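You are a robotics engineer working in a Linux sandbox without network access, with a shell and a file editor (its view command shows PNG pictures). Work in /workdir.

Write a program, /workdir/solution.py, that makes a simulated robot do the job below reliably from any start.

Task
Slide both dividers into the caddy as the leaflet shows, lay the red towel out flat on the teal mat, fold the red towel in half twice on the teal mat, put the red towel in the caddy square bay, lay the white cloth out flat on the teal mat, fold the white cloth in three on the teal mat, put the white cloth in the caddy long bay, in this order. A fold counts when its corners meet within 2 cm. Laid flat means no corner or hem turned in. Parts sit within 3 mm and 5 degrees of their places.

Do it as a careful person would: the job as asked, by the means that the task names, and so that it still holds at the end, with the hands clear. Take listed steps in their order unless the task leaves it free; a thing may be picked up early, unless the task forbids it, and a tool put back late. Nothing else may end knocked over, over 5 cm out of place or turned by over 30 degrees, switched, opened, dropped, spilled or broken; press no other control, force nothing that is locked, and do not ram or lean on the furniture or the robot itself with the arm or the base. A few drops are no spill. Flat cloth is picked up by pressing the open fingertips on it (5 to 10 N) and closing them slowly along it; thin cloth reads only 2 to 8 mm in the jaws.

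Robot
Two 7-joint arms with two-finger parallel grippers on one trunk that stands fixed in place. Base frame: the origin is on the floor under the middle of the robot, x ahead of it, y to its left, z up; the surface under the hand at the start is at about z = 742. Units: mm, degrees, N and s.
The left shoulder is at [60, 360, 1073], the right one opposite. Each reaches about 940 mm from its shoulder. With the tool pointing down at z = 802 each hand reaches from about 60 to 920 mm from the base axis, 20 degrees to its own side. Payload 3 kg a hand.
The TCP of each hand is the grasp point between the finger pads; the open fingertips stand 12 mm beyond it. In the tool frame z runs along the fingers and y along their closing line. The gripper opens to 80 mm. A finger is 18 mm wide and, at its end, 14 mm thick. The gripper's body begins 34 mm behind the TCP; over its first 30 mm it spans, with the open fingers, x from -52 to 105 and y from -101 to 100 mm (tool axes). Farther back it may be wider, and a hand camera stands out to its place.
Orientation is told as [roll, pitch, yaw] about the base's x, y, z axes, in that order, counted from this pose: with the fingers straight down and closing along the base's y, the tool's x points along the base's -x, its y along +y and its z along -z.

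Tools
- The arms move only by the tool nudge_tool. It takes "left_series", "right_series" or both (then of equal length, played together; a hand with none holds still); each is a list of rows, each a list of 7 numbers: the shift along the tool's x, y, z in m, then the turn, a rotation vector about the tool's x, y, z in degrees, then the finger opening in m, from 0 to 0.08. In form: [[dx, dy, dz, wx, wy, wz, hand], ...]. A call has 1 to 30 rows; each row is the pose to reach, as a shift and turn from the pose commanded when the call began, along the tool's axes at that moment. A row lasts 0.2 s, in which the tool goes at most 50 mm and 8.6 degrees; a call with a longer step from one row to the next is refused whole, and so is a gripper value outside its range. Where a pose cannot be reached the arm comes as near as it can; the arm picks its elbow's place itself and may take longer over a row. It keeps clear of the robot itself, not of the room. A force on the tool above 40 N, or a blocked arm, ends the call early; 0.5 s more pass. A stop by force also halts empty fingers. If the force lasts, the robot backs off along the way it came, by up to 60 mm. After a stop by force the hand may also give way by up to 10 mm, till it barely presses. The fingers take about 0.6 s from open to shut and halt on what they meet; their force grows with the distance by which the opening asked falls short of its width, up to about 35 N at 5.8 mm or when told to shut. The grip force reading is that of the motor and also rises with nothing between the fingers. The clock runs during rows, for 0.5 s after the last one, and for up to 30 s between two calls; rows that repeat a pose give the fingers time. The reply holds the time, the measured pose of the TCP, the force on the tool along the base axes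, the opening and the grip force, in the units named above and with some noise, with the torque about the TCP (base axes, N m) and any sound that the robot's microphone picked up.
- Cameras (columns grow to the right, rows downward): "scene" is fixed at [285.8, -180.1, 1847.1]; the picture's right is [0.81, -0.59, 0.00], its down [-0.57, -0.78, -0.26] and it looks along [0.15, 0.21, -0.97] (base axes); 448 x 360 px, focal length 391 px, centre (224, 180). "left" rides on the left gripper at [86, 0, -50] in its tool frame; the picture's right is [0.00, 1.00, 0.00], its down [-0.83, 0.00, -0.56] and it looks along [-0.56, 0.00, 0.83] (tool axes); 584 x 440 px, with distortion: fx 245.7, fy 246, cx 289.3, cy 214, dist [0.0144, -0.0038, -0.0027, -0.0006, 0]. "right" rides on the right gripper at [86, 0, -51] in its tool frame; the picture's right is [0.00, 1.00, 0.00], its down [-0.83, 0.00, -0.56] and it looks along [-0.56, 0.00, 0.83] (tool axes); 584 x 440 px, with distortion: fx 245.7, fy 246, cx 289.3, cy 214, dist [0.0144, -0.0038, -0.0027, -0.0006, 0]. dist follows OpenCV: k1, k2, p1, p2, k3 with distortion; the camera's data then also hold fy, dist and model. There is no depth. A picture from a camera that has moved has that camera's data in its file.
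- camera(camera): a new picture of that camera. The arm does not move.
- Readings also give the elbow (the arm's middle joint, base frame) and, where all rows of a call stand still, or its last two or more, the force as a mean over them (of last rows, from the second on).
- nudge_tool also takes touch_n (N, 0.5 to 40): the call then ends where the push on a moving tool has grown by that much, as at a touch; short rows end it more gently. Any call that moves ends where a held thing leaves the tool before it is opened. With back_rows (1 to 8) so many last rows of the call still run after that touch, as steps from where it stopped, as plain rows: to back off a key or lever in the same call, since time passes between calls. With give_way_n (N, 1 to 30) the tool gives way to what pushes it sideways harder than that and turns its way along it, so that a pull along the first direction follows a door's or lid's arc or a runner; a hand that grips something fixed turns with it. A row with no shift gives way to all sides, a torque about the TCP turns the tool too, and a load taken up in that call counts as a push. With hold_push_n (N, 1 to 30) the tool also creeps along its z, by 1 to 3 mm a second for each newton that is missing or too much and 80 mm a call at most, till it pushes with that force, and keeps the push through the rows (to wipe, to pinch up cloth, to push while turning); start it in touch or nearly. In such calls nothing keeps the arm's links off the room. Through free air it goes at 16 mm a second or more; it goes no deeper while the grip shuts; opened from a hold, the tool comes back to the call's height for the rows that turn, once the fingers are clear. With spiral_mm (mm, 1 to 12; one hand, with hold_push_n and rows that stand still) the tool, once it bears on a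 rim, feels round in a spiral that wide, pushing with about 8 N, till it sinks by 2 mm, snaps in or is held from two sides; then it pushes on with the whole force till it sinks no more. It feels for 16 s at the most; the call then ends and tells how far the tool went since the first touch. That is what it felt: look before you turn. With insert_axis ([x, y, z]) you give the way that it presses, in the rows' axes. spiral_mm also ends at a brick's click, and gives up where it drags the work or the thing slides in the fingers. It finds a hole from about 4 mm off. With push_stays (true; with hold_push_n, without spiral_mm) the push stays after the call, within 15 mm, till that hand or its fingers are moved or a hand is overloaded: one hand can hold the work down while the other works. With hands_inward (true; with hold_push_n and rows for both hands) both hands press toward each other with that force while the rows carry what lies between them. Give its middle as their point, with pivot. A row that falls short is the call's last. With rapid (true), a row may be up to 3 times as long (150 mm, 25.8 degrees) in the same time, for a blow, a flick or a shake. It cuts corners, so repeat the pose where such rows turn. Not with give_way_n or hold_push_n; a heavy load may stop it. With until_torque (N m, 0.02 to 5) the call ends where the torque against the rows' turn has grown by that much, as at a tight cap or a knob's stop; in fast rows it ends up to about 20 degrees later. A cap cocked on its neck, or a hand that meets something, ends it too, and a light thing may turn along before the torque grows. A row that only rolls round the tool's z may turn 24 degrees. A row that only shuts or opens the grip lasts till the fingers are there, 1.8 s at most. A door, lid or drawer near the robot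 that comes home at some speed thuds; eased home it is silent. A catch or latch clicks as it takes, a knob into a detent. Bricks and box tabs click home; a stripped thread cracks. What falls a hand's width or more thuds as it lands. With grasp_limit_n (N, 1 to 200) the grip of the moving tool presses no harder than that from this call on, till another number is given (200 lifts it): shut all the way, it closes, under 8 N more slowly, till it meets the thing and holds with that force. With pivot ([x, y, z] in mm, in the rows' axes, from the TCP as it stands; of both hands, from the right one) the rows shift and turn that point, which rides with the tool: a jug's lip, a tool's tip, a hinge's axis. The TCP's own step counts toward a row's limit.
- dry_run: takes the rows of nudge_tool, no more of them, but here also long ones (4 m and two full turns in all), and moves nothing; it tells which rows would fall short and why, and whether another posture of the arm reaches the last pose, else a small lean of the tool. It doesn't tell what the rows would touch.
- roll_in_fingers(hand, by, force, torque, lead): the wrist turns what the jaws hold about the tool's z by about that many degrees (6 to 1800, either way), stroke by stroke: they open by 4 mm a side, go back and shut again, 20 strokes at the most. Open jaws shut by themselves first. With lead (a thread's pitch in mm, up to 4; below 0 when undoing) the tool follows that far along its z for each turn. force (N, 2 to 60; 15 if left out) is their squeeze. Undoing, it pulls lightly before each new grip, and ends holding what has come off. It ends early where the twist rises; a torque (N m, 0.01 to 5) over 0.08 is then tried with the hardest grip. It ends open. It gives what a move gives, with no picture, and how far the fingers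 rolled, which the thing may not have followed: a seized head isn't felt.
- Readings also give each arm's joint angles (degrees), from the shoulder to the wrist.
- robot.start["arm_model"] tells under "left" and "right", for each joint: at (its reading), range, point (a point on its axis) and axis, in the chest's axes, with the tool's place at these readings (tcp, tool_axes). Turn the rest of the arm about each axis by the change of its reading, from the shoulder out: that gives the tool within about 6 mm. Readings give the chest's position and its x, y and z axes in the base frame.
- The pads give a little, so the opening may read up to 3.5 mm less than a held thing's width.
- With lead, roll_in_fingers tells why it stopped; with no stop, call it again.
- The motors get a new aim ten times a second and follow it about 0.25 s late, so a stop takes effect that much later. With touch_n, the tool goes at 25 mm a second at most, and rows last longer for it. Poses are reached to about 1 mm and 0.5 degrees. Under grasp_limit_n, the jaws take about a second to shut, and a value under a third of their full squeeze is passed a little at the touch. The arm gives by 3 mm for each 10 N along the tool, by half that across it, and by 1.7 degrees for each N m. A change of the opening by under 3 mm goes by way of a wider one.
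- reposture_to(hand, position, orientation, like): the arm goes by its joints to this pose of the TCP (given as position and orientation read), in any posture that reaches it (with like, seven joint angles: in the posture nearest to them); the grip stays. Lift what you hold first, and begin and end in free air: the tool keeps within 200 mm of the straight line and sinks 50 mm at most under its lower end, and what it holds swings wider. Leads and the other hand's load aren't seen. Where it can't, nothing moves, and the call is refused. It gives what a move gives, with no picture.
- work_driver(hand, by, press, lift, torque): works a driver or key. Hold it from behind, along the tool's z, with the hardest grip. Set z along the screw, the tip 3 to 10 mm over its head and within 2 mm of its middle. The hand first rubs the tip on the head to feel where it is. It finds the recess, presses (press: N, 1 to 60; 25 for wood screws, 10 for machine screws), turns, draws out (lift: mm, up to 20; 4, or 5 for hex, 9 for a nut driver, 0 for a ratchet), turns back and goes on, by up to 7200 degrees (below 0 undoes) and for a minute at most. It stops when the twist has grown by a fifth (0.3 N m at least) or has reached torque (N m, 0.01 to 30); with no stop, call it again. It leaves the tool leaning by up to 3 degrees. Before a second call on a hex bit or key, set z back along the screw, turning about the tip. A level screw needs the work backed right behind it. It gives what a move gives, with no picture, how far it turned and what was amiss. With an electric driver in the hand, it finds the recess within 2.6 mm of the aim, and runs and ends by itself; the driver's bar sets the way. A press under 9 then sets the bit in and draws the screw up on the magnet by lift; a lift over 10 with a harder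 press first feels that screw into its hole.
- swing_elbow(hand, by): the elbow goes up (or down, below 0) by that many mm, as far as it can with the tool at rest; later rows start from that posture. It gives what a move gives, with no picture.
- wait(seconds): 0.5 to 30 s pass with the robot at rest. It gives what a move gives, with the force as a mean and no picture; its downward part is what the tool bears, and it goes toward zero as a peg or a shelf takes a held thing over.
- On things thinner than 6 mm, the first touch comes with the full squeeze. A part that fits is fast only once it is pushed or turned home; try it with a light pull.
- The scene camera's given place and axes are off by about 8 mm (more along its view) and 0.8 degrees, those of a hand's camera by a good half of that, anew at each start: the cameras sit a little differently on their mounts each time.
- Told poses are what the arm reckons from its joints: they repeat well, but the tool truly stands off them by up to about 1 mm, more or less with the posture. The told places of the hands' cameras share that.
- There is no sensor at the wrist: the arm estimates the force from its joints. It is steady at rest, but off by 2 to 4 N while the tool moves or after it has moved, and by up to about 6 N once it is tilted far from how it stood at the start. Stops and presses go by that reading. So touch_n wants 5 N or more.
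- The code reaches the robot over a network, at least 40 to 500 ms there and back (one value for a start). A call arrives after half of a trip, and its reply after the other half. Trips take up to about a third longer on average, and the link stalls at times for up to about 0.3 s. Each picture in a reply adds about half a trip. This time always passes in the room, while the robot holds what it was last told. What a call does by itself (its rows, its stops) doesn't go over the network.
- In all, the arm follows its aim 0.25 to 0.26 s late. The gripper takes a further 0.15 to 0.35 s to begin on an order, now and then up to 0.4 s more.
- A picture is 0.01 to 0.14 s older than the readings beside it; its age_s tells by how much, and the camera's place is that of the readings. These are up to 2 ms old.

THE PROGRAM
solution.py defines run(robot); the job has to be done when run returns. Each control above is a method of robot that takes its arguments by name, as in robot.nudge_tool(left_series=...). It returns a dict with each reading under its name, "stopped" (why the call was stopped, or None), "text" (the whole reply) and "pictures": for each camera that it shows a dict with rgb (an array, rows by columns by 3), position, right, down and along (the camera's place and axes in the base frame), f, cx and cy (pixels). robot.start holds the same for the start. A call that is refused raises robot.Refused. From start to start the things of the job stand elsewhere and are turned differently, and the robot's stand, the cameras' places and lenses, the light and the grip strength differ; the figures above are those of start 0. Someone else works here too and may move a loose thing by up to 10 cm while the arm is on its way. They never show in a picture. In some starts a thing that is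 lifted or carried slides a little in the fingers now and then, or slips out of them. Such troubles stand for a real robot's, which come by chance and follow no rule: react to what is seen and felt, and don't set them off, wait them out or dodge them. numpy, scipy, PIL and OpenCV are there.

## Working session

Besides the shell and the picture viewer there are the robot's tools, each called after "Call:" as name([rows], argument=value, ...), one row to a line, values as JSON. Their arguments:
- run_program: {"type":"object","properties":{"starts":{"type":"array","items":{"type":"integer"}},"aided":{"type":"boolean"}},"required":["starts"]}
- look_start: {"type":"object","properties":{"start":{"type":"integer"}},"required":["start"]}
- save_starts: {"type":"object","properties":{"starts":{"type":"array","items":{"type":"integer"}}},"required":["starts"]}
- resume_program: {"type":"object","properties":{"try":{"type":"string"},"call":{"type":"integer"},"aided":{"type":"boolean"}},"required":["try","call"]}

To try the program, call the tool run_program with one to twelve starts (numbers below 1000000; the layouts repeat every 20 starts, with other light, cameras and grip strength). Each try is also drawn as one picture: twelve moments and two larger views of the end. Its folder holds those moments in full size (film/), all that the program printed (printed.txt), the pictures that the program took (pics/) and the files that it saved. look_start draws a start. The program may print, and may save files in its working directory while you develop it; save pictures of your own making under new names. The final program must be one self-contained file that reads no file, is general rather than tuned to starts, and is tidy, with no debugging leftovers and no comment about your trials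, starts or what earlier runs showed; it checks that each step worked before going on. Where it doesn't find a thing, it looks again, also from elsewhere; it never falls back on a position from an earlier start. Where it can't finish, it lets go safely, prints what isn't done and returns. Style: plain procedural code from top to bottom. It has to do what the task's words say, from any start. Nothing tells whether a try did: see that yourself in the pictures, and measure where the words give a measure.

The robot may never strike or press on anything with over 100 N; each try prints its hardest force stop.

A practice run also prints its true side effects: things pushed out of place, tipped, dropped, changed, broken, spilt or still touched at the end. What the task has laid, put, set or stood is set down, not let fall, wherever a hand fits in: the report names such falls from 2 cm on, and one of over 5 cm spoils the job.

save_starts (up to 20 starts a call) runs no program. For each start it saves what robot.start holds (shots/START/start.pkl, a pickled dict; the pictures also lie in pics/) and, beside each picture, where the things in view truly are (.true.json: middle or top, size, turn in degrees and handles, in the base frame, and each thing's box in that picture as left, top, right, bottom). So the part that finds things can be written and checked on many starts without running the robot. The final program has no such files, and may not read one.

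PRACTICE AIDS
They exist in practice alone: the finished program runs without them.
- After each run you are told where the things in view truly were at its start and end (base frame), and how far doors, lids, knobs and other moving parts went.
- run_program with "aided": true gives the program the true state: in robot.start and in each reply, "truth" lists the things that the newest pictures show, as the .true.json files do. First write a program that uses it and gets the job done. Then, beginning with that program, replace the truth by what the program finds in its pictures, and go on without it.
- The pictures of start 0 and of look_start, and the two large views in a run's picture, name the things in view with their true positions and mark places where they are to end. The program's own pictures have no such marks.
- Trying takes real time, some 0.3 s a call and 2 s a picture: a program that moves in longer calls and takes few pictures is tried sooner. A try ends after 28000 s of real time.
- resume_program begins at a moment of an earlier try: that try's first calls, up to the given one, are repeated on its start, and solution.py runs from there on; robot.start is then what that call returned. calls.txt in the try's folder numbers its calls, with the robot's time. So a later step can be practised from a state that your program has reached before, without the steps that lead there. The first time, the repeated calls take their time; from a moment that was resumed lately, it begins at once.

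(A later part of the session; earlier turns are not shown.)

```bash
cd /workdir/dev; sed -n 331,700p p60_cloth.py; cat dbg.py
```

```text
    for _, length, way in sorted(shifts, key=lambda shift: shift[0]):
        shift = (length + 40) * way
        places = from_mat(cloth["border"] + shift)
        if (places[:, 0].min() > -165 and places[:, 1].min() > -150 and places[:, 1].max() < 358
                and all(in_reach(hand, dict(grip, start=grip["start"] + length * way)) for hand, grip in hem["grips"].items())):
            spot = TUNE["hshare"] * hem["ends"]["left"]["tip"] + (1 - TUNE["hshare"]) * hem["ends"]["right"]["tip"] + 60 * hem["inward"]
            grip = surface_grip(cloth["border"], spot, hem["inward"])
            for hand in sorted(HANDS, key=lambda each: stretch_to(each, spot)):
                if grip and in_reach(hand, dict(grip, pose=turned(easy_yaw(hand, hem["inward"])))):
                    log("FETCH", grip["end"], shift, hand)  #D
                    drag(hand, dict(grip, pose=turned(easy_yaw(hand, hem["inward"]))), grip["end"] + shift, 12)
                    return cloth["middle"] + shift
    return trail_corner(cloth)


def trail_corner(cloth):
    """Trail the cloth across the mat by its best corner on the far right."""
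    corner = max(corners_of(cloth), key=lambda corner: corner["tip"] @ towards(mat_heading() - 50) - 15 * corner["flaw"])
    log("DRAW", corner["tip"], corner["flaw"])  #D
    closing = across(corner["inward"])
    grip = surface_grip(cloth["border"], corner["tip"], closing)
    hand = "left" if grip["end"][1] > 60 else "right"
    drag(hand, dict(grip, pose=upright(hand, easy_yaw(hand, closing))), on_mat(55, -115), 25)
    return on_mat(0, 0)


def cloth_axes(cloth, slant=0.0):
    """The directions of a squarely laid cloth's edges that point away from the robot and to its left."""
    ahead = towards(wrapped(cloth["angle"], mat_heading() + slant, 90))
    return ahead, across(ahead)


def square_corners(cloth, slant=0.0):
    """The corners of a squarely laid cloth, by (far or near, left or right) as 1 or -1."""
    ahead, left = cloth_axes(cloth, slant)
    return {(a, b): cloth["border"][np.argmax(cloth["border"] @ (a * ahead + b * left))] for a in (1, -1) for b in (1, -1)}


def lies_flat(cloth, slack):
    corners = square_corners(cloth)
    sides = [np.linalg.norm(corners[a, b] - corners[b, -a]) for a, b in corners]
    log("sides", np.array(sides), cloth["area"])  #D
    return min(sides) > CLOTH_SIDE - 30 and cloth["gap"] < 23 and cloth["area"] > (TUNE["good"] - 0.02 * slack) * CLOTH_SIDE ** 2


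def flatten(colour, near):
    trailed, laid, slack = np.array([TUNE["prefer"], 0.0]), False, 0
    for done in range(TUNE["rounds"]):
        cloth = see_cloth(colour, near)
        near = cloth["middle"]
        dcloth(colour, cloth)  #D
        if lies_flat(cloth, slack) and np.linalg.norm(near - work_place()) < 35:
            return cloth
        hem = best_hem(cloth, trailed)
        beyond = [hand for hand in HANDS if hem and not in_reach(hand, hem["grips"][hand])]
        try:
            if laid and cloth["area"] > 0.8 * CLOTH_SIDE ** 2 and cloth["gap"] < 35:
                log("SMOOTH")  #D
                laid, slack = False, slack + 1
                near = draw_smooth(cloth, -unit(trailed))
            elif not hem:
                near = trail_corner(cloth)
            elif beyond:
                trailed = 2 * hem["inward"]
                near = haul(cloth, hem)
            else:
                log("LAY", hem["grips"]["left"]["end"], hem["grips"]["right"]["end"], hem["turn"], hem["doubt"], hem["by edge"])  #D
                trailed, laid = 1.5 * lay_out(hem), hem["by edge"]
                near = work_place()
        except Trouble as trouble:
            print(f"{CLOTH_NAME[colour]}: {trouble}")
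            log("TROUBLE", trouble); show()  #D
            let_go()
    cloth = see_cloth(colour, near); dcloth(colour, cloth)  #D
    if cloth["area"] > 0.84 * CLOTH_SIDE ** 2: return cloth  #D
    raise Trouble(f"the {CLOTH_NAME[colour]} does not lie flat")


def crease_spot(cloth, side, way, share):
    """A point just inside the edge on this side, so far along it in this direction, and the end of that edge."""
    through = cloth["middle"] + (CLOTH_SIDE / 2 - 35) * side
    first, last = (edge_point(cloth["border"], through, each) for each in (-way, way))
    spot = edge_point(cloth["border"], first + share * (last - first), side) - 17 * side
    return spot, spot + (1 - share) * (last - first)


def face_grip(spot, pose, wide=44.0):
    return {"start": spot, "end": spot, "wide": wide, "pose": pose}


def as_held(middle, height, turn, stance):
    """Waypoints that keep the hands as they stood to each other, about a new middle and turned to a new heading."""
    spin = Rotation.from_euler("z", turn, degrees=True).as_matrix()
    return {hand: (over_mat(middle, height) + spin @ offset, spin @ pose) for hand, (offset, pose) in stance.items()}


def hang_and_trail(turn, new_turn, way, place):
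    """Lift a pinched crease until the halves hang from it, and trail them this way onto a place on the mat."""
    middle, spin = (position("left") + position("right")) / 2, Rotation.from_euler("z", -turn, degrees=True).as_matrix()
    stance = {hand: (spin @ at(position(hand) - middle, 0) + [0, SIDE[hand], 0], spin @ axes(hand)) for hand in HANDS}
    middle, end = middle[:2], place + (CLOTH_SIDE / 4 - 6) * way
    carry(together(as_held(middle, 80, turn, stance), as_held(middle - 30 * way, 140, turn, stance),
                   as_held(end - 150 * way, 140, new_turn, stance)), step=18.0, rest=1)
    if TUNE["shake"]:
        play({hand: [(position(hand) + rise * UP, axes(hand), 0.0) for rise in (70, 10, 90, 10, 90, 10, 0, 0)] for hand in HANDS}, rapid=True)
    if TUNE["shots"]: peek("2")  #D
    carry(together(*[as_held(end - back * way, height, new_turn, stance) for back, height in ((145, 130), (20, 16), (0, 7))]), step=18.0, rest=1)
    release(HANDS)
    return place


def fold_in_half(cloth):
    """Double the cloth along its middle and lay it slantwise, with its hems on the far left."""
    ahead, left = cloth_axes(cloth)
    pinch({hand: face_grip(crease_spot(cloth, SIDE[hand] * left, ahead, 0.5)[0], upright(hand, heading(ahead) - 90 * SIDE[hand]), TUNE["wide"])
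           for hand in HANDS}, 1)
    turn = mat_heading() + SLANT + 90
    return hang_and_trail(heading(ahead), turn, -towards(turn), on_mat(-2, 20))


def straddle_grip(hand, tip, along, inward, reach, skew=45.0):
    """A pinch of all layers at a corner: the fingertips scrape along the bare mat and push its two edges up between them.

    along and inward are the directions of the two edges; skew is the angle from the first of them to the closing line.
    """
    cos, sin = towards(skew)
    closing, deeper = cos * along - sin * inward, sin * along + cos * inward
    met = [tip + reach * cos * along, tip + reach * sin * inward]
    start, end = np.mean(met, axis=0) - 9 * deeper, met[0] + met[1] - tip - 9 * deeper
    pose = leaning(turned(easy_yaw(hand, closing)), deeper, TUNE["dig"])
    widths = np.linspace(80, 0, 21)
    return {"start": start, "end": end, "wide": 80.0, "pose": pose, "pad": 0, "plain": TUNE["plain"],
            "rows": [(start + max(1 - width / reach, 0) * (end - start), pose, width) for width in widths]}


def wide_scoop(edge, inward, pose, bite, thick):
    rows = []
    for outer, inner, hover in np.column_stack([np.interp(np.arange(21), (0, 7, 14, 20), values) for values in
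                                                ((-10, 14, 20, bite), (70, 70, 44, bite), (thick, thick, thick + 2, thick + 2))]):
        lean = min(math.degrees(math.asin(hover / (inner - outer + 14))), TUNE["most"])
        rows.append((edge + (inner + outer) / 2 * inward, leaning(pose, inward, -lean), inner - outer))
    return {"start": rows[0][0], "end": rows[-1][0], "wide": rows[0][2], "bite": bite, "pose": rows[0][1], "rows": rows, "pad": 0}


def true_corner(cloth, a, b, ahead):
    """Where the two edges of a squarely laid cloth meet at its far or near (a), left or right (b) corner."""
    outward = np.array([a * ahead, b * across(ahead)])
    offsets = cloth["border"] @ outward.T
    depths = offsets[np.argmax(offsets.sum(axis=1))] - offsets
    return np.array([np.percentile(offsets[(depths[:, 1 - k] > 8) & (depths[:, 1 - k] < 36) & (depths[:, k] < 25), k], 75) for k in (0, 1)]) @ outward


def peek(tag, hands=("left",)):  #D
    [shot(h, "t_%04d_%s%s" % (STATE["reading"]["time"], h[0], tag)) for h in hands]; tshow(STATE["cloth"], "hang")  #D


def closing_rows(grip):
    shares = [*np.linspace(0, 1, int(grip["wide"] / 4) + 1), 1, 1]
    return [(grip["start"] + share * (grip["end"] - grip["start"]), grip["pose"], (1 - share) * grip["wide"]) for share in shares]


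def fold_again(cloth):
    """Take the near end of the doubled cloth by both corners and lay it on the far end."""
    ahead, left = cloth_axes(cloth, SLANT)
    turn = heading(ahead)
    tips = {(a, b): true_corner(cloth, a, b, ahead) for a in (1, -1) for b in (1, -1)}
    reach = 2 * (TUNE["depth"] + 9)
    if TUNE["lgrip"] == "straddle":
        hems = straddle_grip("left", tips[-1, 1], ahead, -left, reach, TUNE["skew"])
        bites = {"left": reach * towards(TUNE["skew"])[0], "right": TUNE["rbite"]}
        inset = reach * towards(TUNE["skew"])[1] - 18
    else:
        inset, bites = 13.0, {"left": TUNE["lbite"], "right": TUNE["rbite"]}
        hems = wide_scoop(tips[-1, 1] - inset * left, ahead, turned(turn - 90), TUNE["lbite"], 2.4)
    park("right")
    pinch({"left": hems}, 1)
    pose = turned(turn - 90, TUNE["llean"])
    held = {"left": tips[-1, 1] + bites["left"] * ahead - inset * left}
    carry({"left": (at(held["left"], STATE["mat"]["z"] + 14) - TIP * pose[:, 2], pose)}, step=8.0)
    show("turned"); peek("a")  #D
    pose = turned(turn + 90, TUNE["rlean"])
    edge = tips[-1, -1] + TUNE["rin"] * left - (TIP * pose[:, 2])[:2]
    crease = scoop_grip(edge, ahead, pose, TUNE["rbite"], 4.0) if TUNE["rgrip"] == "scoop" else face_grip(edge + 34 * ahead, pose, 40.0)
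    pinch({"right": crease}, 2)
    held["right"] = tips[-1, -1] + bites["right"] * ahead + TUNE["rin"] * left
    ends = {hand: held[hand] + tips[1, SIDE[hand]] - tips[-1, SIDE[hand]] + (TUNE["over"] - 2 * bites[hand]) * ahead for hand in HANDS}
    log("GAP", np.linalg.norm(held["left"] - held["right"]), np.linalg.norm(ends["left"] - ends["right"]))  #D

    def stance(spots, height, tilt=0.0):
        poses = {hand: leaning(turned(turn - 90 * SIDE[hand], -15), ahead, tilt) for hand in HANDS}
        return {hand: (at(spots[hand], STATE["mat"]["z"] + height) - TIP * pose[:, 2], pose) for hand, pose in poses.items()}

    if TUNE["way2"] == "over":
        low = TUNE["foldh"]
        steps = [stance({hand: held[hand] + share * (ends[hand] - held[hand]) for hand in HANDS}, height, lean * TUNE["tilt"])
                 for share, height, lean in ((0.12, 36, 0.2), (0.35, 60, 0.6), (0.55, 62, 0.9), (0.8, max(42, low + 8), 1), (0.97, low + 4, 1), (1, low, 1))]
        carry(together(*steps[:3]), step=16.0, rest=1)
        show("mid"); peek("b")  #D
        carry(together(*steps[3:]), step=16.0, rest=1)
        show("end"); peek("c", HANDS)  #D
        if TUNE["fall2"]:
            drop_edge(HANDS, ahead, 36.0)
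        release(HANDS, 40.0)
        return cloth["middle"] + CLOTH_SIDE / 4 * ahead
    hang = CLOTH_SIDE - np.mean(list(bites.values()))
    steps = [stance({hand: held[hand] + along * ahead for hand in HANDS}, height)
             for along, height in ((15, 40), (30, 150), (30, hang + 25), (40, hang + 2), (75, hang - 22), (178, hang - 128),
                                   (160, hang - 138), (105, 50), (72 - TUNE["back"], 16), (66 - TUNE["back"], 9))]
    carry(together(*steps[:3]), step=18.0, rest=3)
    show("up"); peek("b")  #D
    carry(together(*steps[3:6]), step=16.0, rest=1)
    show("half"); peek("c")  #D
    carry(together(*steps[6:]), step=16.0, rest=1)
    show("end"); peek("d", HANDS)  #D
    release(HANDS, 44.0)
    return cloth["middle"] - 20 * ahead


def fold_single(cloth):
    ahead, left = cloth_axes(cloth, SLANT)
    near, far = (edge_point(cloth["border"], cloth["middle"], way) for way in (-ahead, ahead))
    bite = TUNE["lbite"]
    grip = wide_scoop(near, ahead, turned(heading(ahead) - 90), bite, 2.4)
    park("right")
    pinch({"left": grip}, 1)
    held, end = near + bite * ahead, far + (TUNE["over"] - bite) * ahead
    steps = [(over_mat(held + share * (end - held), height), leaning(turned(heading(ahead) - 90), ahead, lean * TUNE["tilt"]))
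             for share, height, lean in ((0.08, 42, 0.2), (0.3, 78, 0.6), (0.55, 80, 0.9), (0.8, 50, 1), (0.97, TUNE["foldh"] + 4, 1), (1, TUNE["foldh"], 1))]
    carry({"left": steps[:3]}, step=16.0, rest=1)
    peek("b")  #D
    carry({"left": steps[3:]}, step=16.0, rest=1)
    peek("c")  #D
    release(["left"], 40.0)
    return cloth["middle"] + CLOTH_SIDE / 4 * ahead


def straighten(cloth):
    """Lift the folded cloth by both ends of its last crease, so that the layers hang straight, and trail it onto the mat."""
    ahead, left = cloth_axes(cloth, SLANT)
    through = edge_point(cloth["border"], cloth["middle"], -ahead) + 22 * ahead
    ends = {hand: edge_point(cloth["border"], through, SIDE[hand] * left) for hand in HANDS}
    middle, gap = (ends["left"] + ends["right"]) / 2, max(np.linalg.norm(ends["left"] - ends["right"]) - 26, 98)
    grips = {}
    for hand in HANDS:
        pose = turned(heading(ahead) - 90 * SIDE[hand], -8)
        edge = edge_point(cloth["border"], middle + SIDE[hand] * (gap / 2 - 4) * left, -ahead) + 4 * SIDE[hand] * left
        grips[hand] = scoop_grip(edge - (TIP * pose[:, 2])[:2], ahead, pose, TUNE["cbite"], 5.0)
    log("REHANG", gap, grips["left"]["end"], grips["right"]["end"])  #D
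    pinch(grips, 1)
    return hang_and_trail(heading(ahead), mat_heading(), towards(mat_heading()), on_mat(10, 16))


def far_edge_grips(cloth, layers):
    """Edge pinches for both far corners of a folded cloth."""
    corners, (ahead, _) = square_corners(cloth), cloth_axes(cloth)
    grips = {hand: corner_grip(hand, cloth["border"], corners[1, SIDE[hand]], -ahead, heading(ahead), layers) for hand in HANDS}
    if not all(grips.values()) or np.linalg.norm(grips["left"]["end"] - grips["right"]["end"]) < 170:
        raise Trouble("the folded cloth has an odd shape")
    return grips


def fold_in_three(cloth):
    """Pinch a crease a third of the way in from the far hem and draw it over to the near hem."""
    ahead, left = cloth_axes(cloth)
    spots = {hand: crease_spot(cloth, SIDE[hand] * left, -ahead, TUNE["zshare"]) for hand in HANDS}
    pinch({hand: face_grip(spots[hand][0], upright(hand, heading(ahead) - 90 * SIDE[hand]), TUNE["wide"]) for hand in HANDS}, 1)
    carry({hand: [(over_mat(spots[hand][1] + (TUNE["wide"] / 2 - 2 - TUNE["zover"] + back) * ahead, height),)
                  for back, height in ((130, 30), (75, 42), (25, 24), (0, 8))] for hand in HANDS}, step=16.0, rest=1)
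    release(HANDS)
    return cloth["middle"] - CLOTH_SIDE / 3 * ahead


def lift_folded(cloth, layers):
    """Take the folded cloth by both ends of its far crease and lift it clear; returns the hands' gap and how long it hangs."""
    ahead, _ = cloth_axes(cloth)
    grips = far_edge_grips(cloth, layers)
    pinch_pair(grips)
    held, gap = (grips["left"]["end"] + grips["right"]["end"]) / 2, hands_gap()
    hanging = np.linalg.norm(edge_point(cloth["border"], held, -ahead) - held)
    carry(together(side_by_side(held - 0.25 * hanging * ahead, gap, 0.6 * hanging, heading(ahead)),
                   side_by_side(held - 0.6 * hanging * ahead, gap, hanging + CADDY_HEIGHT + 35, heading(ahead))), step=16.0)
    [shot(h, "t_%04d_%s1" % (STATE["reading"]["time"], h[0])) for h in HANDS]; tshow("red towel" if layers == 4 else "white cloth", "hang")  #D
    return gap, hanging


def stow_square(cloth):
    """Take the folded towel by the middle of its last crease and trail it over the rim into the square bay."""
    ahead, _ = cloth_axes(cloth)
    turn = wrapped(STATE["caddy"]["angle"], 0, 90)
    way, bay, low = towards(turn), bay_middle("red"), TUNE["stowh"]
    grip = scoop_grip(edge_point(cloth["border"], cloth["middle"], ahead), -ahead, turned(heading(ahead) - 90), TUNE["bite"][3], TUNE["hover"][3])
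    park("right")
    pinch({"left": grip})
    hanging = np.linalg.norm(edge_point(cloth["border"], grip["end"], -ahead) - grip["end"])
    end = (hanging - grip["bite"]) / 2 - 2
    carry({"left": [(over_mat(grip["end"] - 0.25 * hanging * ahead, 0.6 * hanging), turned(heading(ahead) - 90)),
                    (over_mat(grip["end"] - 0.6 * hanging * ahead, hanging + 75),),
                    (over_mat(bay - 112 * way, hanging + 75), turned(turn - 90))]}, step=16.0, rest=2)
    shot("left", "t_%04d_l1" % STATE["reading"]["time"]); tshow("red towel", "hang")  #D
    steps = [(-112, hanging + 30), (-72, hanging + 14), (-50, hanging - 8), (end - 8, low + 10), (end, low)]
    carry({"left": [(over_mat(bay + along * way, height),) for along, height in steps]}, step=12.0, rest=1)
    if TUNE["fall"]:
        drop_edge(["left"], way, 36.0)
    else:
        set_grip({"left": 30.0}, 2)
    move({"left": (position("left") + 90 * UP,)}, step=16.0)


def leant_apart(middle, gap, height, turn, share):
    """Waypoints for the hands one behind the other, the left wrist leaning to the left and the right one to the right."""
    poses = {hand: leaning(turned(turn - 90 * SIDE[hand]), towards(turn), share * lean) for hand, lean in (("left", 14), ("right", -12))}
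    return {hand: (at(middle + SIDE[hand] * gap / 2 * across(towards(turn)), STATE["mat"]["z"] + height) - TIP * pose[:, 2], pose)
            for hand, pose in poses.items()}


def stow_strip(cloth):
    """Take the folded cloth by both ends and set it into the long bay, with the right elbow out of the left arm's way."""
    gap, hanging = lift_folded(cloth, 3)
    turn = wrapped(STATE["caddy"]["angle"], 0, 180) + 90
    left, bay, high, low = towards(turn), bay_middle("white"), hanging + CADDY_HEIGHT + 40, TUNE["stowh"]
    halfway = leant_apart(STATE["caddy"]["middle"] + 65 * left - 20 * towards(turn - 90), gap, high, turn - 55, 0.4)
    carry(halfway, step=18.0)
    STATE["reading"] = STATE["robot"].swing_elbow(hand="right", by=-60)
    nearly = leant_apart(bay + 50 * left, gap, high, turn - 30, 0.6)
    carry(together(nearly, leant_apart(bay, gap, high, turn - 10, 0.8), leant_apart(bay - 28 * left, gap, high, turn, 1.0)), step=18.0, rest=2)
    end = bay + ((hanging - TUNE["bite"][2]) / 2 + TUNE["send"]) * left
    carry(together(leant_apart(bay - 28 * left, gap, hanging + 12, turn, 1.0), leant_apart(end + 6 * left, gap, low + 8, turn, 0.8),
                   leant_apart(end, gap, low + 2, turn, 0.8)), step=10.0, rest=1)
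    show("stow"); log("hanging", hanging); [shot(h, "t_%04d_%s2" % (STATE["reading"]["time"], h[0])) for h in HANDS]  #D
    drop_edge(HANDS, left, 44.0)
    move({hand: (position(hand) + 80 * UP,) for hand in HANDS}, step=16.0)
    move({"left": [nearly["left"], halfway["left"]]})


def bay_middle(colour):
    inner = CADDY_SIZE / 2 - CADDY_WALL
    if colour == "red":
        return in_caddy(STATE["caddy"], (SHORT_SLOT - 2 - inner) / 2, (LONG_SLOT + 2 + inner) / 2)
    return in_caddy(STATE["caddy"], 0, (LONG_SLOT - 2 - inner) / 2)


def do_red():
    STATE["cloth"] = "red towel"  #D
    cloth = flatten("red", np.array([450.0, 310.0]))
    cloth = see_cloth("red", fold_in_half(cloth))
    dcloth("red", cloth, "F1")  #D
    cloth = see_cloth("red", fold_again(cloth))
    dcloth("red", cloth, "F2")  #D
    stow_square(cloth)


def do_white():
    STATE["cloth"] = "white cloth"  #D
    cloth = flatten("white", np.array([620.0, 300.0]))
    cloth = see_cloth("white", fold_in_three(cloth))
    dcloth("white", cloth, "F1")  #D
    TUNE["shots"] = 1  #D
    stow_strip(cloth)


# ---- debugging helpers (not part of the final program)
import pickle, time, json
_T0 = time.time()
_STARTS = [[440.7, 390.9, 1061.3, 482.9, -54.1, 1009.8], [567.7, 380.4, 1040.0, 558.8, -120.7, 1001.8], [484.6, 297.8, 989.7, 409.2, -33.4, 1062.1], [543.4, 417.4, 992.3, 481.3, -61.7, 1011.0], [444.5, 288.9, 980.6, 482.6, -48.0, 1041.8], [448.1, 360.9, 1049.0, 538.0, -112.3, 989.2], [492.8, 434.7, 1067.6, 621.3, -107.8, 1082.1], [507.5, 372.0, 1026.2, 482.2, -53.0, 1015.3], [522.2, 314.7, 1016.4, 407.7, -43.5, 1079.7], [492.3, 339.7, 1021.4, 600.6, -125.3, 1082.4], [548.1, 420.9, 1014.2, 406.9, -55.6, 1047.4], [482.6, 345.3, 1042.8, 408.4, -41.6, 1068.1], [538.2, 365.0, 1080.3, 478.6, -78.6, 1016.0], [399.6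, 351.4, 1047.3, 577.4, -138.1, 985.7], [511.2, 396.5, 981.2, 581.6, -145.9, 1032.3], [469.8, 300.3, 1062.8, 667.0, -125.9, 1005.1], [430.6, 339.7, 1015.6, 409.0, -33.8, 1086.0], [574.8, 385.6, 1053.0, 409.4, -35.6, 1048.1], [544.4, 383.7, 1066.9, 615.1, -102.4, 1083.8], [452.5, 311.0, 1042.3, 614.8, -114.5, 1047.4]]
def variant(robot):
    p = np.array(robot.start["left_position"] + robot.start["right_position"])
    return int(np.argmin([np.linalg.norm(p - q) for q in _STARTS]))
def log(*a):
    with open("log.txt", "a") as f:
        print("[%.0f|%.0f]" % (STATE["reading"]["time"], time.time() - _T0), *[np.round(x, 1).tolist() if isinstance(x, (np.ndarray, float, np.floating)) else x for x in a], file=f)
def show(tag="", hands=HANDS):
    r = STATE["reading"]
    log(tag, *[f"{h[0]}: {r[h+'_position']} {r[h+'_orientation']} F{r[h+'_wrist_force']} w{r[h+'_grip_width']} g{r[h+'_grasp_force']}" for h in hands], r["stopped"] or "")
def tfind(name, r=None):
    for t in (r or STATE["reading"]).get("truth") or []:
        if t["name"] == name: return t
def tshow(name, tag=""):
    t = tfind(name)
    if t and "own_corners" in t: log(tag, name, [[int(v) for v in c] for c in t["own_corners"]], "open", 100*t["lies_open"], "top", t["top_z"])
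    elif t: log(tag, name, t.get("centre"), t.get("yaw"), t.get("tilt"))
    return t
def shot(cam, name):
    r = STATE["robot"].camera(camera=cam)
    q = dict(r["pictures"][cam]); q["truth"] = r.get("truth"); q["cam"] = cam
    q["read"] = {k: v for k, v in STATE["reading"].items() if k not in ("pictures", "truth", "arm_model")}
    pickle.dump(q, open(name + ".pkl", "wb"))
    if r.get("truth"): STATE["reading"]["truth"] = r["truth"]
    return q
def dbegin(robot):
    STATE.update(robot=robot, reading=robot.start, grip={h: (0.0 if robot.start[h + "_grasp_force"] > 10 else robot.start[h + "_grip_width"]) for h in HANDS})
    STATE.update(balance={h: np.ones(3, np.float32) for h in HANDS}, mount={h: np.zeros(6) for h in HANDS}, mat={"z": SURFACE})
_N = [0]
def look(hand):
    _N[0] += 1
    r = STATE["robot"].camera(camera=hand)
    q = dict(r["pictures"][hand]); q["truth"] = r.get("truth"); q["cam"] = hand
    q["read"] = {k: v for k, v in STATE["reading"].items() if k not in ("pictures", "truth", "arm_model")}
    q["state"] = {k: v for k, v in STATE.items() if k not in ("robot", "reading")}
    import sys
    q["caller"] = [sys._getframe(k).f_code.co_name for k in (1, 2)]
    pickle.dump(q, open("v%03d.pkl" % _N[0], "wb"))
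    if r.get("truth"): STATE["reading"]["truth"] = r["truth"]
    log("look", _N[0], hand, *q["caller"])
    return view_of(q, hand)
def watch_arm():
    j = np.radians(STATE["reading"]["left_joint angles"]); m = 316 * np.sin(-j[1]) * np.sin(j[0])
    if m > 105: log("WALL", int(m), position("left").astype(int).tolist(), np.degrees(j).astype(int).tolist())
def dcloth(colour, b, tag=""):
    log("CLOTH", _N[0], tag, b["middle"], b["angle"], "LxW", b["length"], b["width"], "gap", b["gap"], "area%", 100 * b["area"] / CLOTH_SIDE ** 2)
    tshow(CLOTH_NAME[colour])
def quick(robot):
    """Stand-in for the survey: one calibration of the left camera."""
    STATE["mat"] = {"middle": np.array([525.0, 40.0]), "angle": 0.0, "length": 340.0, "width": 320.0, "z": 742.0}
    STATE["caddy"] = {"middle": np.array([510.0, -295.0]), "angle": 0.0}
    park("right"); calibrate("left")
def quickstate():
    STATE["mat"] = {"middle": np.array([525.0, 40.0]), "angle": 0.0, "length": 340.0, "width": 320.0, "z": 742.0}
    STATE["caddy"] = {"middle": np.array([510.0, -295.0]), "angle": 0.0}
def quick_dividers():
    """Open loop, for cloth experiments only."""
    park("right")
    for kind, y in (("long", 472.5), ("short", 417.0)):
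        plate = standing_plate(kind, (510.0, y), 0.0, 794.0); goal = seated_plate(kind)
        held = take_standing("left", plate, goal)
        hover, pose = hand_for(held, goal, 70)
        go({"left": [(at(position("left"), hover[2]),), (hover, pose)]}, step=40.0)
        settle("left", *hand_for(held, goal, 42))
        move({"left": hand_for(held, goal, -2)}, step=5.0, touch_n=9); show("put " + kind, ["left"])
        set_grip({"left": 20.0}); go({"left": (position("left") + 90 * UP,)})
def quick_red_away():
    grip = {"start": np.array([449.0, 309.0]), "end": np.array([449.0, 309.0]), "wide": 70.0, "pose": turned(-45)}
    pinch({"left": grip})
    move({"left": [(np.array([449.0, 309.0, 1000.0]),), (np.array([450.0, -225.0, 1000.0]), turned(-45)), (np.array([450.0, -225.0, 830.0]),)]})
    set_grip({"left": 60.0}); move({"left": (np.array([450.0, -225.0, 980.0]),)})
```

```bash
cd /workdir/dev; cat e30.py; cat st.py; cat e32.py; ls /workdir; ls /workdir/tries 2>/dev/null | tail -60
```

```text
def run(robot):
    dbegin(robot); STATE.update(_ST); STATE['mat']['z']=742.0; STATE['cloth']='red towel'
    cloth=spot_cloth([look('left')],'red'); dcloth('red',cloth)
    cloth=see_cloth('red',fold_in_half(cloth)); dcloth('red',cloth,'F1')
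    TUNE['shots']=1
    cloth=see_cloth('red',fold_again(cloth)); dcloth('red',cloth,'F2')
from numpy import array, float32, float64
_ST={'balance': {'left': array([0.9633529, 1.       , 1.0310842], dtype=float32), 'right': array([1., 1., 1.], dtype=float32)}, 'mount': {'left': array([ 2.86265224, -0.3909553 ,  7.11705754, -0.4537389 ,  0.15793496,
        0.01071483]), 'right': array([0., 0., 0., 0., 0., 0.])}, 'mat': {'middle': array([524.59462923,  39.74378646]), 'angle': np.float64(-0.023350813318758663), 'length': np.float64(340.03850420832725), 'width': np.float64(319.9664896322691), 'z': np.float64(741.2)}, 'caddy': {'middle': array([ 510., -295.]), 'angle': 0.0}, 'cloth': 'red towel'}
def run(robot):
    dbegin(robot); v=variant(robot)
    k=[0,2,3,5,6,9,10,11,4,12,14,16].index(v)
    quickstate()
    var=[dict(way2='hang'),dict(way2='hang',depth=14.0,skew=35.0),dict(way2='hang',lgrip='wide'),dict(way2='hang',depth=22.0,skew=38.0,dig=4.0),
         dict(way2='hang',lgrip='wide',lbite=24.0),dict(way2='hang',depth=14.0,rgrip='face'),
         dict(way2='over',depth=16.0),dict(way2='over',lgrip='wide'),dict(way2='one',shake=1),dict(way2='over',depth=14.0,skew=35.0,shake=1,foldh=14),
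         dict(way2='over',lgrip='wide',shake=1,cbite=32.0),dict(way2='one',lbite=24.0,foldh=30,shake=1,cbite=22.0)][k]
    TUNE.update(prefer=1.0,rounds=4,good=0.925); STATE['cloth']='red towel'
    park('right'); calibrate('left')
    log('VAR','red',var)
    try:
        cloth=flatten('red',np.array([450.0,310.0]))
        for _ in range(2):
            try: near=fold_in_half(cloth); break
            except Trouble as t: log('TROUBLE',t); let_go(); cloth=see_cloth('red',cloth['middle']); dcloth('red',cloth)
        cloth=see_cloth('red',near); dcloth('red',cloth,'F1')
        TUNE.update(var,shots=1)
        cloth=see_cloth('red',(fold_single if var['way2']=='one' else fold_again)(cloth)); dcloth('red',cloth,'F2')
        if var['way2']!='hang':
            cloth=see_cloth('red',straighten(cloth)); dcloth('red',cloth,'END')
    except Trouble as t:
        print('FAILED',t); log('FAILED',t); show()
__pycache__
dev
pics
runs
shots
solution.py
start0
v
```

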